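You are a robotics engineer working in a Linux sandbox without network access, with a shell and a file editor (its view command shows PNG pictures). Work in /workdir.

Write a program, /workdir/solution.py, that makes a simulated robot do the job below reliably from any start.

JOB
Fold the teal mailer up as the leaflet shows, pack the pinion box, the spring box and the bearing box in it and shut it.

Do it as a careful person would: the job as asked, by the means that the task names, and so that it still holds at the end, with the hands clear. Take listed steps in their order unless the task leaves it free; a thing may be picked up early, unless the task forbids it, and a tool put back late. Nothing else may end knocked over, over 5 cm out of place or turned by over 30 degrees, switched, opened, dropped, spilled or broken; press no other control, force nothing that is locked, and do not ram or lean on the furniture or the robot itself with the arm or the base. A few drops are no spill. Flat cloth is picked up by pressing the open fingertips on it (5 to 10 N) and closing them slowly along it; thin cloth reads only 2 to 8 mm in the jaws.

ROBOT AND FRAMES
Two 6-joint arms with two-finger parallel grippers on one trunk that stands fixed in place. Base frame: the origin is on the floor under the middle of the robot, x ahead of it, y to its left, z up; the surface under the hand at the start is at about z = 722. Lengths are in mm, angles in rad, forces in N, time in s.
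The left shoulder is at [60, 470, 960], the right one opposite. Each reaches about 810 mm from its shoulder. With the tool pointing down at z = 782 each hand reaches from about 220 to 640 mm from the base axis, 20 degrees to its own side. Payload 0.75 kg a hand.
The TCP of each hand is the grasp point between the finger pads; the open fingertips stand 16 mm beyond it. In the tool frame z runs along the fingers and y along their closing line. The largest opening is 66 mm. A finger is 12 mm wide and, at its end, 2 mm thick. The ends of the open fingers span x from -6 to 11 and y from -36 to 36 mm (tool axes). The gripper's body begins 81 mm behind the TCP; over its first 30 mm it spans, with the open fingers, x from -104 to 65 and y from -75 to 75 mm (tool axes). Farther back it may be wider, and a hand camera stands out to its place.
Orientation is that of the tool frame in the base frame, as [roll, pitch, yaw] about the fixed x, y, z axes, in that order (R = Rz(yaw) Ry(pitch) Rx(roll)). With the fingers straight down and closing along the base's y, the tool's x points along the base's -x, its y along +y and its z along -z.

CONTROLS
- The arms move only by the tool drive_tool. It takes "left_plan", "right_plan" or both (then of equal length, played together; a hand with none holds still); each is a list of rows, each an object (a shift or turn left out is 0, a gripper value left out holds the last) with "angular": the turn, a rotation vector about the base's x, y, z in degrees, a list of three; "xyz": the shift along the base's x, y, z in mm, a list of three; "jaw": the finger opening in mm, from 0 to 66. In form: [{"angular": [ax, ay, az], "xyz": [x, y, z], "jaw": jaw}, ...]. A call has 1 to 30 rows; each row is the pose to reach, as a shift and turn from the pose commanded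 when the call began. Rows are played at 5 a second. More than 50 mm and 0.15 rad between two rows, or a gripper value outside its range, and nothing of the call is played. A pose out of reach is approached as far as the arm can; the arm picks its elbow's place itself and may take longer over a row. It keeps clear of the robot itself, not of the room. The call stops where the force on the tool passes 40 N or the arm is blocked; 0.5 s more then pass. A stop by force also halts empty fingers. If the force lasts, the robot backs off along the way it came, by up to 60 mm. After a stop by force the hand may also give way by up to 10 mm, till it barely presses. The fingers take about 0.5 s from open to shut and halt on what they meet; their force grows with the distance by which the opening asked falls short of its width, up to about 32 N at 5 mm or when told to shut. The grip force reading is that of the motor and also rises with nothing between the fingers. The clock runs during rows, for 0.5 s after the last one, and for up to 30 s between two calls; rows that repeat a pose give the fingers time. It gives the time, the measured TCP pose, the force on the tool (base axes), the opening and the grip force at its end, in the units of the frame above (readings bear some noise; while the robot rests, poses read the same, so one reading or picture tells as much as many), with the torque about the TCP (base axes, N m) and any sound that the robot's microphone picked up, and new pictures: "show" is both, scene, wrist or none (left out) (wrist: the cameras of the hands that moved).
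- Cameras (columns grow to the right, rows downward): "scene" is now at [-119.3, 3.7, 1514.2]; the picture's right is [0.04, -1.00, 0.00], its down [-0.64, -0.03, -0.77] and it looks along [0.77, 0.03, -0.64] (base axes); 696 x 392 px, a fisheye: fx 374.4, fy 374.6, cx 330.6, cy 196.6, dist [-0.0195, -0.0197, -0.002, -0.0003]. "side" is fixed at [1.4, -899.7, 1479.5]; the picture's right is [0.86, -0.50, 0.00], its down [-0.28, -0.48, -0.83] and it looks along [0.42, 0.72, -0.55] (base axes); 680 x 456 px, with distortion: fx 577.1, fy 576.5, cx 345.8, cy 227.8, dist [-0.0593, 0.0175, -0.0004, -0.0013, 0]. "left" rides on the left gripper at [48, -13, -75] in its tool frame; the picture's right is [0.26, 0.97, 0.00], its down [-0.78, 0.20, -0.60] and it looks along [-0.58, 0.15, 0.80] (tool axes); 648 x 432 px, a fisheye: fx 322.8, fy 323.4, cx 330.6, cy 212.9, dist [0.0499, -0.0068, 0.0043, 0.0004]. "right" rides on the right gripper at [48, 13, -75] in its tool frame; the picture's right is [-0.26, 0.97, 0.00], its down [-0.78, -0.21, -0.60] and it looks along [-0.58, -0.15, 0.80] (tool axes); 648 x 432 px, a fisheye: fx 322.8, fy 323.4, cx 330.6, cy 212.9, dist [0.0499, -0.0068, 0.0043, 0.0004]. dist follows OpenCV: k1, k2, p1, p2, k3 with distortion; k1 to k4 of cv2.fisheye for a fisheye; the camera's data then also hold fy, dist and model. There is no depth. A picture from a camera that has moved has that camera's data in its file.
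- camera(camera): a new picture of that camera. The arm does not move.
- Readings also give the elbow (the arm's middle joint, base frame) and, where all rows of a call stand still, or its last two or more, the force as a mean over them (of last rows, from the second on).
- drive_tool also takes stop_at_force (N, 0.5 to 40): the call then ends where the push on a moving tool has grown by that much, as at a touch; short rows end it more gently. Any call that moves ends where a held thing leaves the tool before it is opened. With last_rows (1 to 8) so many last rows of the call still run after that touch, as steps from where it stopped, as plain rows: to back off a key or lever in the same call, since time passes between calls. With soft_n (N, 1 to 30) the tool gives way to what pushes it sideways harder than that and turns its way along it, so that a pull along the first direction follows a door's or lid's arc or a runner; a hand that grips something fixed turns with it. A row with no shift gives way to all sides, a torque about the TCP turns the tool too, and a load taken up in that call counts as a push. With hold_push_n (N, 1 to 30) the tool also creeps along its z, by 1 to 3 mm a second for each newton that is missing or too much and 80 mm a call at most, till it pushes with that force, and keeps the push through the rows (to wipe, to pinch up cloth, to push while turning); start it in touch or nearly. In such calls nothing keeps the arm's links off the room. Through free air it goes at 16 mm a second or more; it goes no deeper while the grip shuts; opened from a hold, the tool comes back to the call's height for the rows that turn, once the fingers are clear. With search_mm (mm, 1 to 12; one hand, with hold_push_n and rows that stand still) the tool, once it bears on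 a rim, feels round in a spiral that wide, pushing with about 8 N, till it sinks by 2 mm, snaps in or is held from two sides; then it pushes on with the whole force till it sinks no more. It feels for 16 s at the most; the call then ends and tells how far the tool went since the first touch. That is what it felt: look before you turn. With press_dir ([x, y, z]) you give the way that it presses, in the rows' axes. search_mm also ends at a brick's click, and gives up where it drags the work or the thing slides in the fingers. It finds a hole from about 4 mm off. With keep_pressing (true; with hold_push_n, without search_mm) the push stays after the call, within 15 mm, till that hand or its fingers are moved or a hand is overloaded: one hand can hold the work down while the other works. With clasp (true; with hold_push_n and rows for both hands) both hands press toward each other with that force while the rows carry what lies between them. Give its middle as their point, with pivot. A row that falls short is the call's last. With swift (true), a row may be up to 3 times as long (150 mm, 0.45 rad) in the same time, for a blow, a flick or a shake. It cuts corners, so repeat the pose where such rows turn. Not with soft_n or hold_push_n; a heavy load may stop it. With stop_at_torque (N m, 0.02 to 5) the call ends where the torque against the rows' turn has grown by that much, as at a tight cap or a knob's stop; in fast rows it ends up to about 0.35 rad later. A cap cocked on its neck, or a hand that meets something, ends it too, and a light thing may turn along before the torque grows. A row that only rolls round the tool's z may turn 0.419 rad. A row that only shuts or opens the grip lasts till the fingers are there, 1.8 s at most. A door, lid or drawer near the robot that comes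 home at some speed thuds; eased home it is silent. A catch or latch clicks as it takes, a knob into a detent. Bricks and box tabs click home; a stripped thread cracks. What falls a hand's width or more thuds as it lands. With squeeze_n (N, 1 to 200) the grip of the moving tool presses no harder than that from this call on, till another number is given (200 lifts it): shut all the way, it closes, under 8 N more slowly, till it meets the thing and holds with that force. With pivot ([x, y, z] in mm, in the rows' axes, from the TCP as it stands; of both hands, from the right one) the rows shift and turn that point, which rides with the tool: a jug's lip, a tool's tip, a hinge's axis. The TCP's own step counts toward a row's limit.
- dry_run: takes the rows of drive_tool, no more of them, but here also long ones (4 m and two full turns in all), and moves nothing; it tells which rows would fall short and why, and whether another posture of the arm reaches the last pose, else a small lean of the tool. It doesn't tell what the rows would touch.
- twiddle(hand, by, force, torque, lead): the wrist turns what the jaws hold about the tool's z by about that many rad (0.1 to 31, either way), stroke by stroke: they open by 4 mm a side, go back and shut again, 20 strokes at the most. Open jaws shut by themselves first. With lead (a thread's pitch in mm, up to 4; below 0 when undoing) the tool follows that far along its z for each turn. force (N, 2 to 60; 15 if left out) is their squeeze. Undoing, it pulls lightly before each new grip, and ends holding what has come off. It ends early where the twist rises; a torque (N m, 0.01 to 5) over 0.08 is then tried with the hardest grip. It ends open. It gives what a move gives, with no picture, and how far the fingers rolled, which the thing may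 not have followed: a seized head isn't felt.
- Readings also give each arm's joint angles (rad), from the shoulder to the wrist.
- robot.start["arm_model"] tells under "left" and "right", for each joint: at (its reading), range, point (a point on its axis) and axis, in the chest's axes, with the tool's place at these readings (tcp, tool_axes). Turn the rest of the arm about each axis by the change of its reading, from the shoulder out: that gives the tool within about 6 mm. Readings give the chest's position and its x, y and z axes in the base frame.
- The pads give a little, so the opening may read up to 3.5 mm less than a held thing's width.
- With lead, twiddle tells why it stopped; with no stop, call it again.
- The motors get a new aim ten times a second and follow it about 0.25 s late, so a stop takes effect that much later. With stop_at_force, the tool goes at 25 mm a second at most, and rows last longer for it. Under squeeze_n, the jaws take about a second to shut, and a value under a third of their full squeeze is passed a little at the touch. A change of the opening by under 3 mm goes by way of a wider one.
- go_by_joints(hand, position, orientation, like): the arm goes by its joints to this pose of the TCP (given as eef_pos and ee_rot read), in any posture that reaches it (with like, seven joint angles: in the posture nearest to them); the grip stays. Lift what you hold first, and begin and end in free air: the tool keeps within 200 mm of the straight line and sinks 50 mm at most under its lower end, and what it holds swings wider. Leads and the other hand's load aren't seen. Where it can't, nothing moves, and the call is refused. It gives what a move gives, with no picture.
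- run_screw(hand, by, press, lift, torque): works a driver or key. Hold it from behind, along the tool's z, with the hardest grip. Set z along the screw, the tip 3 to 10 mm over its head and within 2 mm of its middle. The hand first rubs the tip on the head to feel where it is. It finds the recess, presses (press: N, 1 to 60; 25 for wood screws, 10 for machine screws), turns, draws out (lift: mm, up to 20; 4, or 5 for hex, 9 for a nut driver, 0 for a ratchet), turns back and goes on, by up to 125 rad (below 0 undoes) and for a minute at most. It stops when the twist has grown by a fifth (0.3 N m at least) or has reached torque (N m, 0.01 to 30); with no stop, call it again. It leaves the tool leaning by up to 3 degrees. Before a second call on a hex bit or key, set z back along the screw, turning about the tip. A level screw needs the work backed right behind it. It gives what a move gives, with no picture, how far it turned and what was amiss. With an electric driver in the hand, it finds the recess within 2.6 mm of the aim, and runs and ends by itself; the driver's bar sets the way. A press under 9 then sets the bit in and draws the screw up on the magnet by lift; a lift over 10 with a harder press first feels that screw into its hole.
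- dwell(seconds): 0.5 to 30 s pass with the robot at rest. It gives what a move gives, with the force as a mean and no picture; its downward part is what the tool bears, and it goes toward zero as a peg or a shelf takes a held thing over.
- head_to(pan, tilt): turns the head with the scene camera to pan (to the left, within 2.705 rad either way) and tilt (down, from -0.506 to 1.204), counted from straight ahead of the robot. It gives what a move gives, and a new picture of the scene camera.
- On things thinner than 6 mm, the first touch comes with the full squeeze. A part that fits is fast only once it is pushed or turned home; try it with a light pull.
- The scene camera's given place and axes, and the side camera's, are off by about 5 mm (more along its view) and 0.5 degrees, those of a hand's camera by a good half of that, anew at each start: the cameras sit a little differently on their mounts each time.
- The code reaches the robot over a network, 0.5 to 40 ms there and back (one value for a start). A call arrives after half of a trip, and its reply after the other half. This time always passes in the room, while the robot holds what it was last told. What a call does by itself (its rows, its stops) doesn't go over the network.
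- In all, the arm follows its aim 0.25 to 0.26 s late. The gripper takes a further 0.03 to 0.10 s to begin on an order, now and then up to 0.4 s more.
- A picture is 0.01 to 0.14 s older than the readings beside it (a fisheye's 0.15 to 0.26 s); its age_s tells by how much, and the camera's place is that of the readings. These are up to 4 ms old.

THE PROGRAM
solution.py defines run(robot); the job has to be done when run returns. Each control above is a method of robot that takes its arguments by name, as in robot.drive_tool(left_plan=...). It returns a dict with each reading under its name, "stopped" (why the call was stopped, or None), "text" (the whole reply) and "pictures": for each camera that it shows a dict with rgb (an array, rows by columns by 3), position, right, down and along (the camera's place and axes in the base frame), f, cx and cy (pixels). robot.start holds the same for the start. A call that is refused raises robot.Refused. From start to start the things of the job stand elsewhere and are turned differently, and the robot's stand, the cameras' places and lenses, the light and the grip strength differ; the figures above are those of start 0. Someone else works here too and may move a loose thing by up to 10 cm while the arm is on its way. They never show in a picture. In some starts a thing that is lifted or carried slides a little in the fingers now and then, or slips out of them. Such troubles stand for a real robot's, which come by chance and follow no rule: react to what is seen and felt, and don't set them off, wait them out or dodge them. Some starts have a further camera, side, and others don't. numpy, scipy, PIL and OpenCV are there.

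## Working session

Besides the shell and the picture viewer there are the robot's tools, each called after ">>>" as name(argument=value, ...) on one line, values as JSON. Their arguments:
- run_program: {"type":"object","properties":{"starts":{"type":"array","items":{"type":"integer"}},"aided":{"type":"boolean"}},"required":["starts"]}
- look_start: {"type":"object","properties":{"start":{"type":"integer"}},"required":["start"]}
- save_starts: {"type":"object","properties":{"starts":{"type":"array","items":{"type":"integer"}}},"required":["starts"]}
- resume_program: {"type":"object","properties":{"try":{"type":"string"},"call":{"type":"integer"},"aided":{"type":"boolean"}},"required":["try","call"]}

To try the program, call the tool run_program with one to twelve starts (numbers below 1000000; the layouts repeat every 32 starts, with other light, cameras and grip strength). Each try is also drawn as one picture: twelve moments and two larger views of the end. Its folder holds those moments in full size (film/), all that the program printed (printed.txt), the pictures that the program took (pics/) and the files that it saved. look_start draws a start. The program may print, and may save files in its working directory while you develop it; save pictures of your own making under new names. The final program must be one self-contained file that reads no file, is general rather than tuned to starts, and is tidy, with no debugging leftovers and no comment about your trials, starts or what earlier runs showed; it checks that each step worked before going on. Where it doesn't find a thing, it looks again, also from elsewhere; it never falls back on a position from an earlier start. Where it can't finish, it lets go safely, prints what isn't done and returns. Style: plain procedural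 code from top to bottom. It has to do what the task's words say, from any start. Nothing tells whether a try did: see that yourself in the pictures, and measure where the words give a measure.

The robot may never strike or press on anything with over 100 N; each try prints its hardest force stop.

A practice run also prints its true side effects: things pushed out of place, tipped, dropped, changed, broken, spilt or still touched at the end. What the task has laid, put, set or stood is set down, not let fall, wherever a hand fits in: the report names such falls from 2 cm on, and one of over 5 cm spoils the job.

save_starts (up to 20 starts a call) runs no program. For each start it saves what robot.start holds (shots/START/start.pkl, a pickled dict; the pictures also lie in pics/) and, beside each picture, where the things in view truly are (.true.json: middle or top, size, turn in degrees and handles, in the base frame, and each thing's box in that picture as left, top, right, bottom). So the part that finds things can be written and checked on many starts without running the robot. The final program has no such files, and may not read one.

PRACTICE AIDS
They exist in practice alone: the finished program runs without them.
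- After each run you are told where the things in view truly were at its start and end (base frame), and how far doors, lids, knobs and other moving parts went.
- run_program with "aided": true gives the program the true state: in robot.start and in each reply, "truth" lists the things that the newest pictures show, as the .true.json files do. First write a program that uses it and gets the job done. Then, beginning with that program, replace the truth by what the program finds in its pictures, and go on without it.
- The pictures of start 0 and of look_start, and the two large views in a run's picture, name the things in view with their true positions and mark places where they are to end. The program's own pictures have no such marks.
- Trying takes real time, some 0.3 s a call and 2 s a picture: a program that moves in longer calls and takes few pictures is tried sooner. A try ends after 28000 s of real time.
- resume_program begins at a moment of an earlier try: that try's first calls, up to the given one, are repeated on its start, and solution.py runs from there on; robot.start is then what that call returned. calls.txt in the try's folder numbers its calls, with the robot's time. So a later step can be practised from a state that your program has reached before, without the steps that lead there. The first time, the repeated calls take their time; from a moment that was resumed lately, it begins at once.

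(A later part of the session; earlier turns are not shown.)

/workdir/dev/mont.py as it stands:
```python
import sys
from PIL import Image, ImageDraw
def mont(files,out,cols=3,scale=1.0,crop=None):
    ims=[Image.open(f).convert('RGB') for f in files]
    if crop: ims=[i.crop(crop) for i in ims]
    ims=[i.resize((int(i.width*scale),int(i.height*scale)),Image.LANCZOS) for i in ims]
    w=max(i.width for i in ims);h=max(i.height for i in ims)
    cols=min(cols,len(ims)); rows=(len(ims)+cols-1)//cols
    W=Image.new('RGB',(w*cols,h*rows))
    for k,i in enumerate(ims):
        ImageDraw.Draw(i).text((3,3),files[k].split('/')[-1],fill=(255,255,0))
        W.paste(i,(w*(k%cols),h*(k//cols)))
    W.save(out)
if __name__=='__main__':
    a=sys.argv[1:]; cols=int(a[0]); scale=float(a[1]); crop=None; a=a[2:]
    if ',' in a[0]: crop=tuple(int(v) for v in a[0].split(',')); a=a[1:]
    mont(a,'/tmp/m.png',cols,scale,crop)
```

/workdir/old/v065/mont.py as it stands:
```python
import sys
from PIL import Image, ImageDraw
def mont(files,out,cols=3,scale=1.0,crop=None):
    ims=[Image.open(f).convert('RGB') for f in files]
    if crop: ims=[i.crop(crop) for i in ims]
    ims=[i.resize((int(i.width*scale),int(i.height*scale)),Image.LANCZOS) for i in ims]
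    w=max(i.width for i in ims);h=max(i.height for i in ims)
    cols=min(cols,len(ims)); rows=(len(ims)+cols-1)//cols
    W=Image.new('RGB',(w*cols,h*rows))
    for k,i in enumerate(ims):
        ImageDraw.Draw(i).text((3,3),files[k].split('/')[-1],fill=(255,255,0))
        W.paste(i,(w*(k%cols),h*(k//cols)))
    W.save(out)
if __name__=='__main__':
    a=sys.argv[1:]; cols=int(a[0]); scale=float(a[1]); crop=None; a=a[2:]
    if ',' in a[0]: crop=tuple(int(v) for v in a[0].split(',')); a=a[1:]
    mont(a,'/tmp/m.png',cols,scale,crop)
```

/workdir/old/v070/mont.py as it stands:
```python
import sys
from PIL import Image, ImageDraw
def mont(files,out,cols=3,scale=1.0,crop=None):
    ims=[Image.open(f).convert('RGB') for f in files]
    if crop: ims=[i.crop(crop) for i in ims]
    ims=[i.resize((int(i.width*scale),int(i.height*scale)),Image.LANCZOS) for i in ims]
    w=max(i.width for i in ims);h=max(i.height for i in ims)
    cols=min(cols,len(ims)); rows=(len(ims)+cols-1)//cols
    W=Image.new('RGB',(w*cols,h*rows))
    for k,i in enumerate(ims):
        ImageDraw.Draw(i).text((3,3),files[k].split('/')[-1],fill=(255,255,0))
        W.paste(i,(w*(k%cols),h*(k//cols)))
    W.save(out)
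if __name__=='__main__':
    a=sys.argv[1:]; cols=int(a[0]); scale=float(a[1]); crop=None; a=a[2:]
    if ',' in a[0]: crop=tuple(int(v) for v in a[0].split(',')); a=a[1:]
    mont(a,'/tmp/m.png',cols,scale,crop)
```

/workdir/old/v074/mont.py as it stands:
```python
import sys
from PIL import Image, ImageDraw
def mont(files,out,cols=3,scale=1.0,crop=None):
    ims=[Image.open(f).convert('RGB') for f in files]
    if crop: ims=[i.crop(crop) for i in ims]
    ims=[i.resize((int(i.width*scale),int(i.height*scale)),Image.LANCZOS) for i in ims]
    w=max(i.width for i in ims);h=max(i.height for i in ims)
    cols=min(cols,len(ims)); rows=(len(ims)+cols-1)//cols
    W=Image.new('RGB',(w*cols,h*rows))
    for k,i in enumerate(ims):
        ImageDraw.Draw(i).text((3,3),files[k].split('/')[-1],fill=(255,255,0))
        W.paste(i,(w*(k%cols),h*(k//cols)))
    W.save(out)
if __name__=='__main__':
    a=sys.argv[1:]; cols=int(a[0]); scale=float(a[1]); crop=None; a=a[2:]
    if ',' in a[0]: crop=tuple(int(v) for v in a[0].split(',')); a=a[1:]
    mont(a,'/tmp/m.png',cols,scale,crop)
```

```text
truly, at the start (base frame, mm): teal mailer middle [279.0, 189.0, 723.0], turned -118.0 degrees; pinion box middle [295.0, -134.0, 734.0], turned -93.0 degrees; teal mailer inside top [283.0, 188.0, 725.0], turned -118.0 degrees; spring box middle [375.0, -137.0, 734.0], turned -93.0 degrees; bearing box middle [453.0, -141.0, 734.0], turned -93.0 degrees; teal mailer back wall middle [352.0, 151.0, 723.0], turned to -0.0 degrees (shut 90.0, open 0.0); teal mailer left back ear middle [398.0, 242.0, 723.0], turned to 0.0 degrees (shut 90.0, open 0.0); teal mailer lid middle [423.0, 113.0, 723.0], turned to -0.0 degrees (shut 90.0, open 0.0); teal mailer left lid wing middle [467.0, 197.0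, 723.0], turned to 0.0 degrees (shut 90.0, open 0.0); teal mailer left outer wall middle [332.0, 290.0, 723.0], turned to -0.0 degrees (shut 90.0, open 0.0); teal mailer right back ear middle [302.0, 61.0, 723.0], turned to 0.0 degrees (shut 90.0, open 0.0); teal mailer right lid wing middle [379.0, 30.0, 723.0], turned to 0.0 degrees (shut 90.0, open 0.0); teal mailer left wall top middle [348.0, 320.0, 723.0], turned to -0.0 degrees (shut 90.0, open 0.0); teal mailer tuck flap middle [490.0, 78.0, 723.0], turned to -0.0 degrees (shut 90.0, open 0.0); order tray middle [375.0, -137.0, 728.0], turned -93.0 degrees; teal mailer left inner wall middle [364.0, 349.0, 723.0], turned to -0.0 degrees (shut 90.0, open 0.0)
truly, at the end (base frame, mm): teal mailer middle [390.0, 101.0, 723.0], turned -91.0 degrees; pinion box middle [399.0, 100.0, 733.0], turned 180.0 degrees; teal mailer inside top [394.0, 101.0, 725.0], turned -91.0 degrees; spring box middle [398.0, 100.0, 749.0], turned 178.0 degrees; bearing box middle [399.0, 102.0, 765.0], turned 179.0 degrees; teal mailer left wall top middle [391.0, 181.0, 784.0], turned to 93.6 degrees (shut 90.0, open 0.0); teal mailer left front ear middle [362.0, 181.0, 753.0], turned to 89.4 degrees (shut 90.0, open 0.0); teal mailer left outer wall middle [391.0, 184.0, 754.0], turned to 89.6 degrees (shut 90.0, open 0.0); teal mailer left lid wing middle [392.0, 171.0, 760.0], turned to 96.0 degrees (shut 90.0, open 0.0); teal mailer left inner wall middle [391.0, 177.0, 754.0], turned to 85.7 degrees (shut 90.0, open 0.0); green club t-shirt middle [317.0, -343.0, 748.0], its own corners (two of the hem, then the upper outer ends) [[424.0, -395.0, 724.0], [329.0, -300.0, 724.0], [326.0, -331.0, 728.0], [361.0, -432.0, 723.0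]], the middle of its top edge [251.0, -328.0, 726.0], 22% lying open; teal mailer left back ear middle [419.0, 181.0, 752.0], turned to 89.5 degrees (shut 90.0, open 0.0); teal mailer lid middle [390.0, 101.0, 782.0], turned to 91.4 degrees (shut 90.0, open 0.0); order tray middle [375.0, -137.0, 728.0], turned -93.0 degrees; teal mailer front wall middle [338.0, 102.0, 754.0], turned to 89.0 degrees (shut 90.0, open 0.0); teal mailer tuck flap middle [341.0, 102.0, 753.0], turned to 88.2 degrees (shut 90.0, open 0.0)
truly, parts that move: teal mailer back wall turns from 90 (shut) to 0 (open) degrees: -0 at the start, -0 to 157.9 on the way, 91.2 at the end; teal mailer left back ear turns from 90 (shut) to 0 (open) degrees: 0 at the start, -63 to 151.4 on the way, 89.5 at the end; teal mailer lid turns from 90 (shut) to 0 (open) degrees: -0 at the start, -20.5 to 91.4 on the way, 91.4 at the end; teal mailer left lid wing turns from 90 (shut) to 0 (open) degrees: 0 at the start, 0 to 161 on the way, 96 at the end; teal mailer left outer wall turns from 90 (shut) to 0 (open) degrees: -0 at the start, -0.2 to 90.4 on the way, 89.6 at the end; teal mailer right back ear turns from 90 (shut) to 0 (open) degrees: 0 at the start, -67.5 to 147.9 on the way, 89.5 at the end; teal mailer right lid wing turns from 90 (shut) to 0 (open) degrees: 0 at the start, -22.7 to 160.8 on the way, 93.3 at the end; teal mailer left wall top turns from 90 (shut) to 0 (open) degrees: -0 at the start, -0.3 to 98.3 on the way, 93.6 at the end
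The mailer is folded, packed and shut.

start 440: the program ran to its end; ended at 1044 s after 575 calls; force stops 0; side effects: none; picture: runs/105_start440/film.png
truly, at the start (base frame, mm): teal mailer middle [301.0, 229.0, 723.0], turned -104.0 degrees; pinion box middle [271.0, -81.0, 734.0], turned -85.0 degrees; teal mailer inside top [304.0, 228.0, 725.0], turned -104.0 degrees; spring box middle [351.0, -74.0, 734.0], turned -85.0 degrees; bearing box middle [428.0, -66.0, 734.0], turned -85.0 degrees; order tray middle [351.0, -74.0, 728.0], turned -85.0 degrees; teal mailer left back ear middle [403.0, 310.0, 723.0], turned to 0.0 degrees (shut 90.0, open 0.0); teal mailer left outer wall middle [328.0, 340.0, 723.0], turned to -0.0 degrees (shut 90.0, open 0.0); teal mailer left wall top middle [336.0, 373.0, 723.0], turned to -0.0 degrees (shut 90.0, open 0.0); teal mailer back wall middle [380.0, 210.0, 723.0], turned to -0.0 degrees (shut 90.0, open 0.0); teal mailer left inner wall middle [343.0, 405.0, 723.0], turned to -0.0 degrees (shut 90.0, open 0.0); teal mailer left lid wing middle [481.0, 282.0, 723.0], turned to 0.0 degrees (shut 90.0, open 0.0); teal mailer left front ear middle [247.0, 348.0, 723.0], turned to -0.0 degrees (shut 90.0, open 0.0); teal mailer lid middle [458.0, 191.0, 723.0], turned to -0.0 degrees (shut 90.0, open 0.0); teal mailer right inner wall middle [258.0, 54.0, 723.0], turned to -0.0 degrees (shut 90.0, open 0.0); teal mailer front wall middle [221.0, 249.0, 723.0], turned to 0.0 degrees (shut 90.0, open 0.0)
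truly, at the end (base frame, mm): teal mailer middle [383.0, 97.0, 723.0], turned -90.0 degrees; pinion box middle [389.0, 98.0, 733.0], turned 180.0 degrees; teal mailer inside top [387.0, 97.0, 725.0], turned -90.0 degrees; spring box middle [386.0, 99.0, 749.0], turned -180.0 degrees; bearing box middle [387.0, 98.0, 765.0], turned 180.0 degrees; teal mailer left wall top middle [383.0, 178.0, 784.0], turned to 92.5 degrees (shut 90.0, open 0.0); green club t-shirt middle [317.0, -294.0, 748.0], its own corners (two of the hem, then the upper outer ends) [[423.0, -345.0, 724.0], [329.0, -250.0, 724.0], [326.0, -281.0, 728.0], [361.0, -383.0, 723.0]], the middle of its top edge [251.0, -278.0, 726.0], 22% lying open; teal mailer left outer wall middle [383.0, 181.0, 754.0], turned to 89.6 degrees (shut 90.0, open 0.0); teal mailer left front ear middle [353.0, 178.0, 753.0], turned to 89.4 degrees (shut 90.0, open 0.0); teal mailer left lid wing middle [384.0, 167.0, 760.0], turned to 95.7 degrees (shut 90.0, open 0.0); teal mailer left inner wall middle [383.0, 174.0, 755.0], turned to 86.8 degrees (shut 90.0, open 0.0); teal mailer left back ear middle [411.0, 178.0, 752.0], turned to 89.5 degrees (shut 90.0, open 0.0); teal mailer lid middle [383.0, 97.0, 782.0], turned to 91.2 degrees (shut 90.0, open 0.0); teal mailer front wall middle [331.0, 97.0, 754.0], turned to 88.5 degrees (shut 90.0, open 0.0); teal mailer tuck flap middle [334.0, 97.0, 753.0], turned to 88.4 degrees (shut 90.0, open 0.0); teal mailer back wall middle [434.0, 98.0, 754.0], turned to 91.2 degrees (shut 90.0, open 0.0)
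truly, parts that move: teal mailer left back ear turns from 90 (shut) to 0 (open) degrees: 0 at the start, -63.4 to 147.2 on the way, 89.5 at the end; teal mailer left outer wall turns from 90 (shut) to 0 (open) degrees: -0 at the start, -0.2 to 91 on the way, 89.6 at the end; teal mailer left wall top turns from 90 (shut) to 0 (open) degrees: -0 at the start, -0.1 to 98.8 on the way, 92.5 at the end; teal mailer back wall turns from 90 (shut) to 0 (open) degrees: -0 at the start, -0.4 to 158.7 on the way, 91.2 at the end; teal mailer left inner wall turns from 90 (shut) to 0 (open) degrees: -0 at the start, -0 to 111.5 on the way, 86.8 at the end; teal mailer left lid wing turns from 90 (shut) to 0 (open) degrees: 0 at the start, 0 to 160.5 on the way, 95.7 at the end; teal mailer left front ear turns from 90 (shut) to 0 (open) degrees: -0 at the start, -75.2 to 155.8 on the way, 89.4 at the end; teal mailer lid turns from 90 (shut) to 0 (open) degrees: -0 at the start, -22.5 to 91.4 on the way, 91.2 at the end
The mailer is folded, packed and shut.
```

```bash
cd /workdir; cmp solution.py old/built_105.py && echo same; python3 dev/mont.py 5 0.55 $(ls runs/105_start437/pics/*_scene.png | sed -n 4,43p); grep -n "import\|open(" solution.py
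```

```text
same
7:import itertools
9:import cv2
10:import numpy as np
11:from scipy.spatial.transform import Rotation
```

View /tmp/m.png

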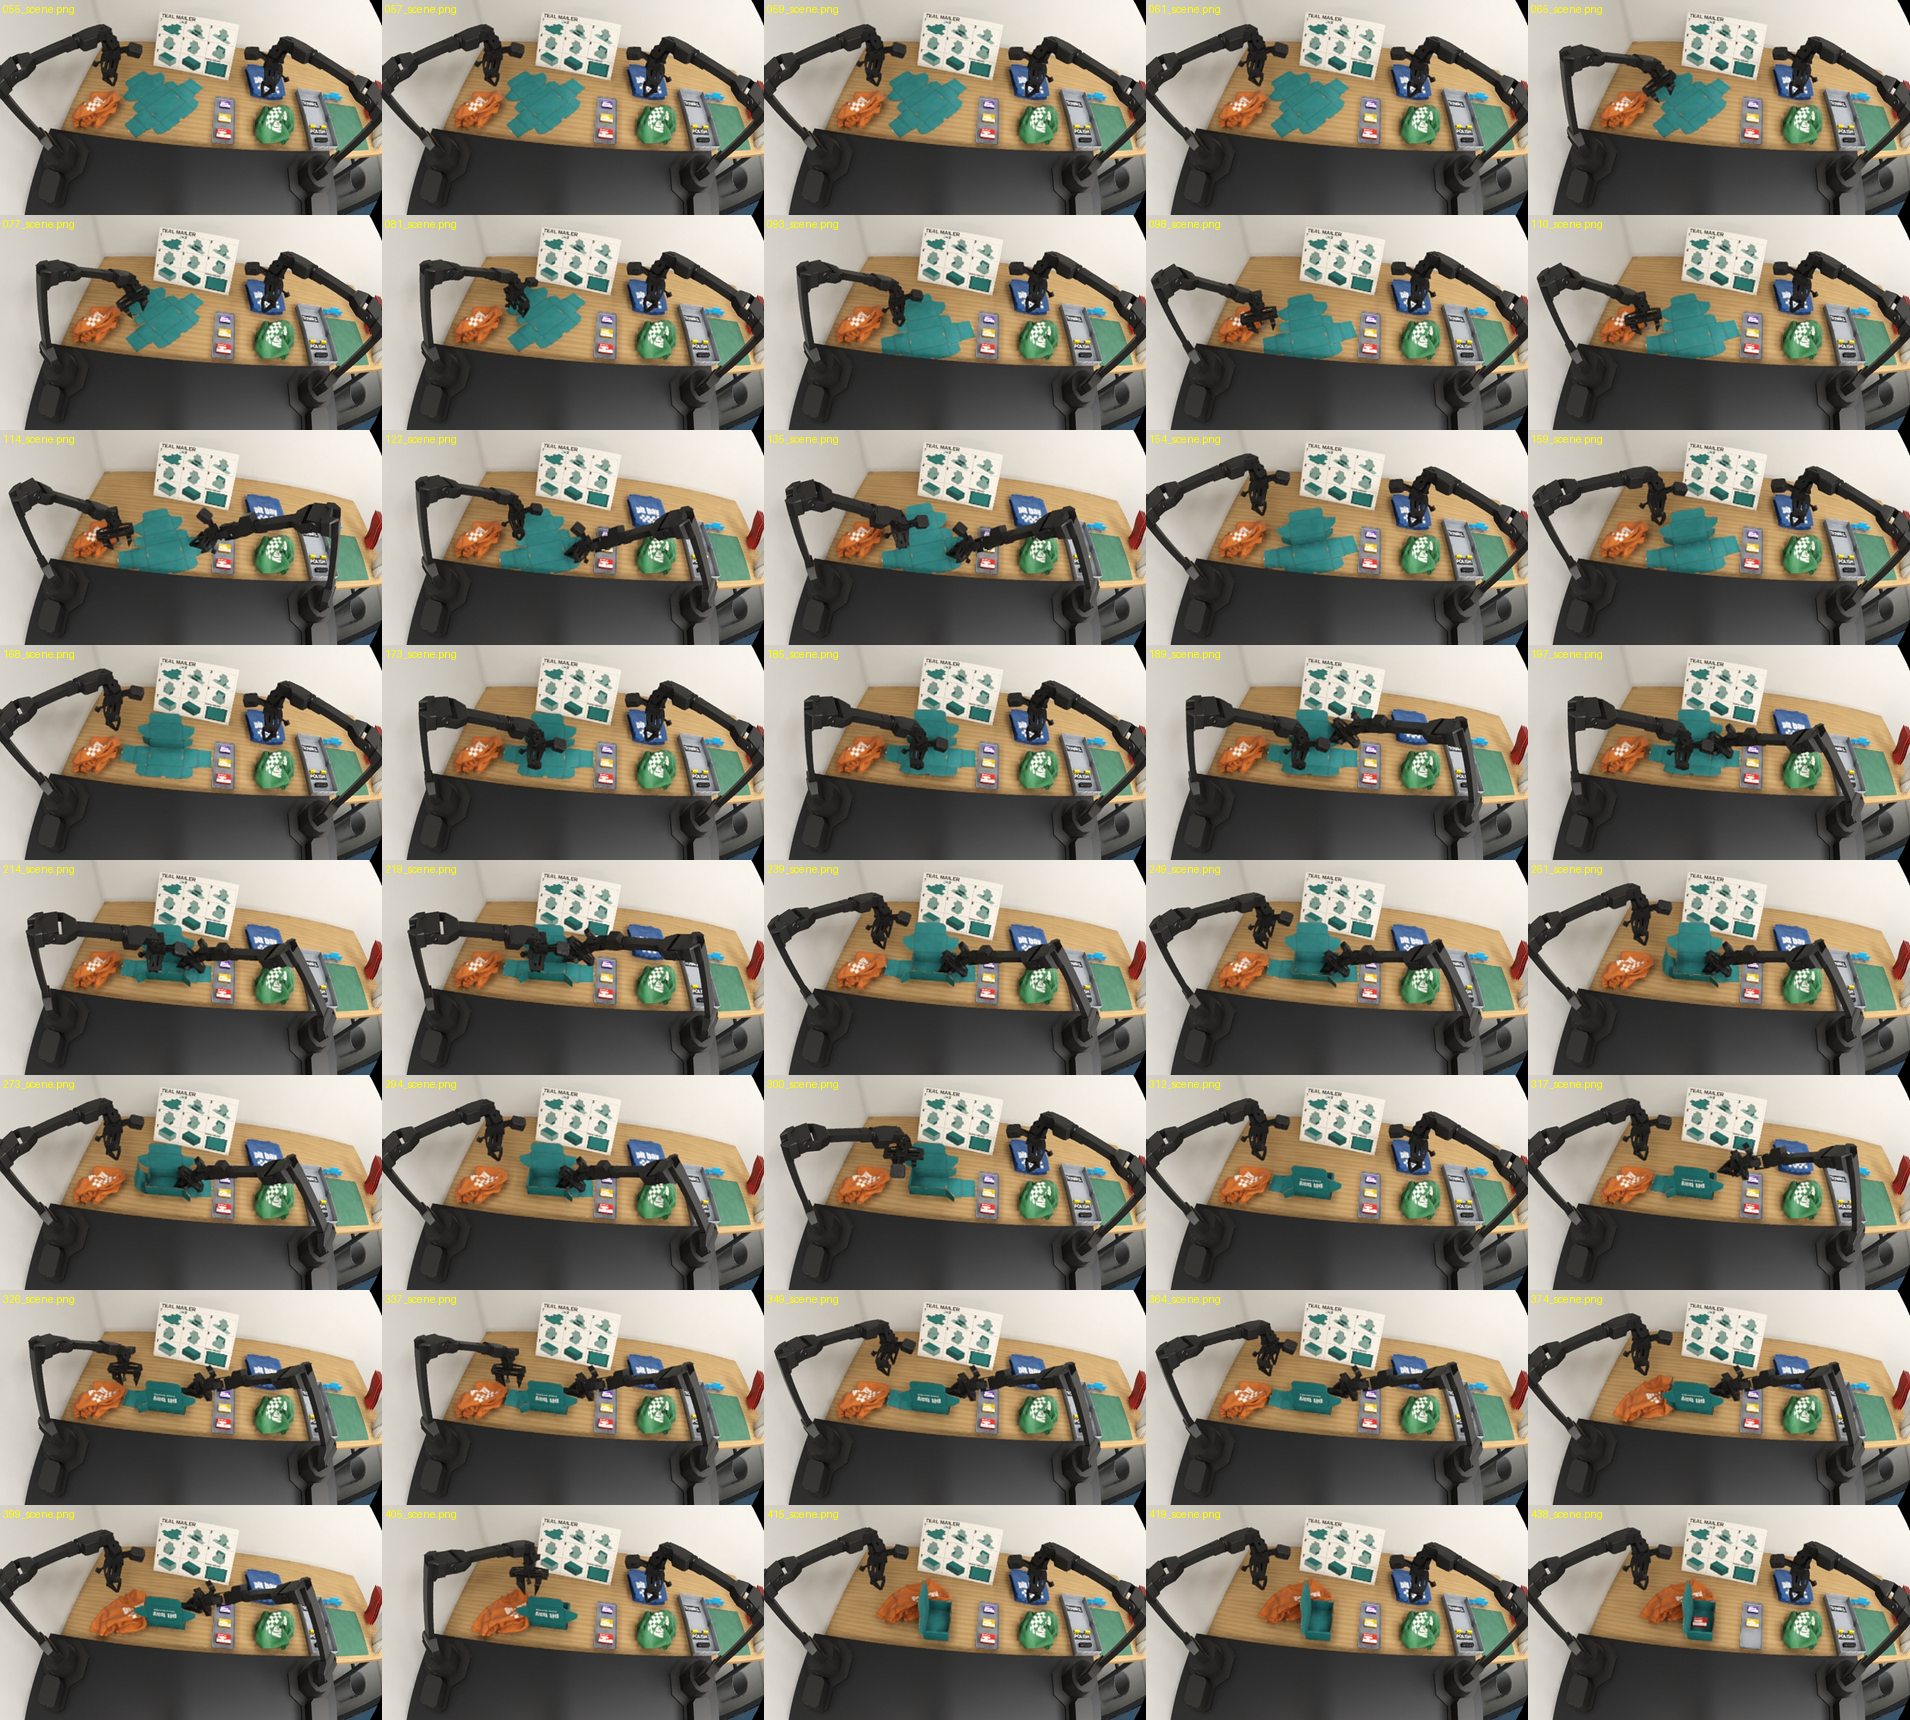

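View /workdir/runs/105_start437/film.png

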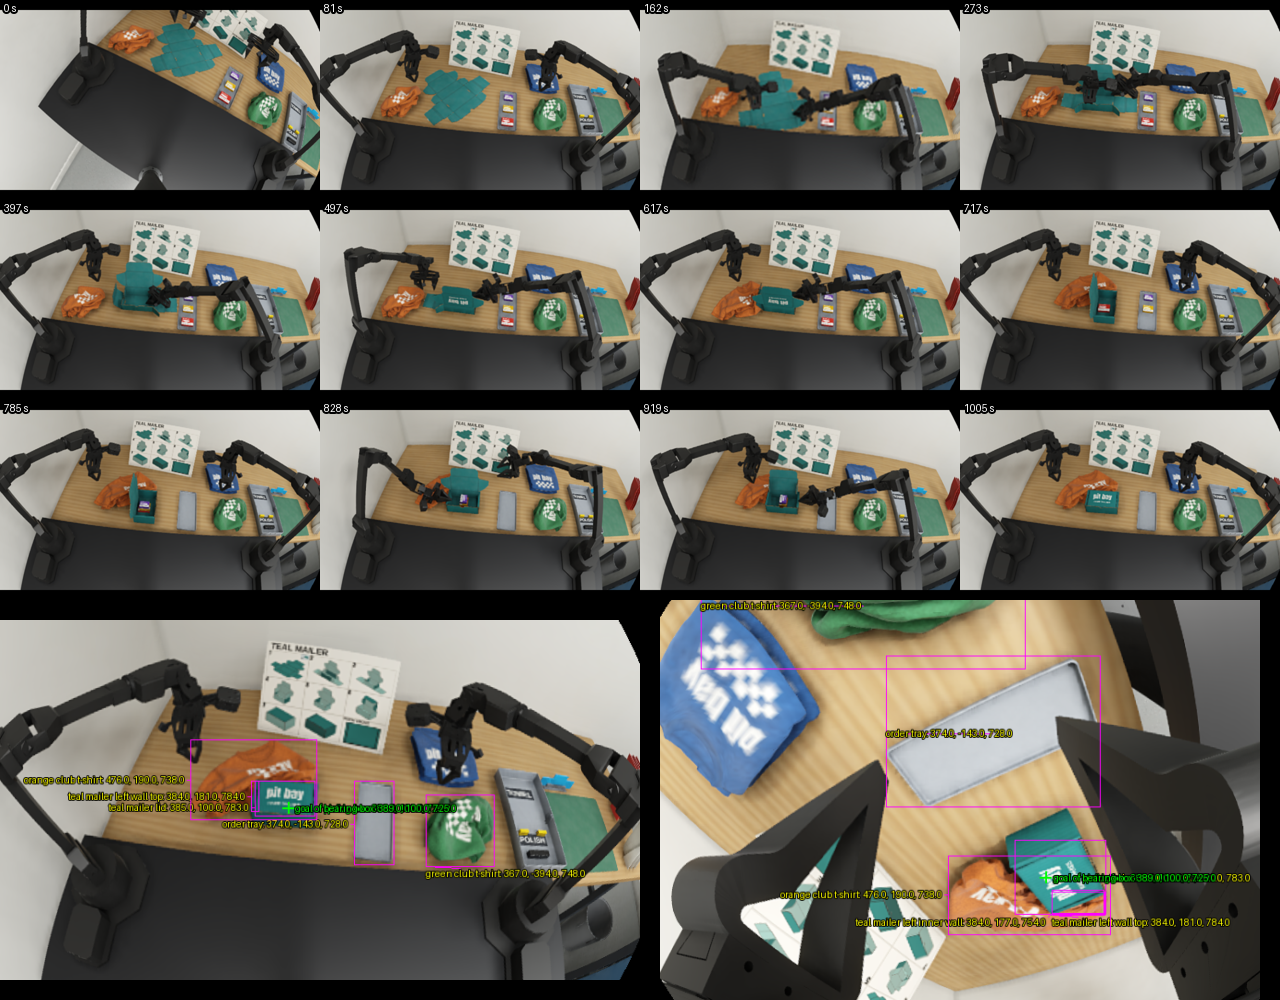

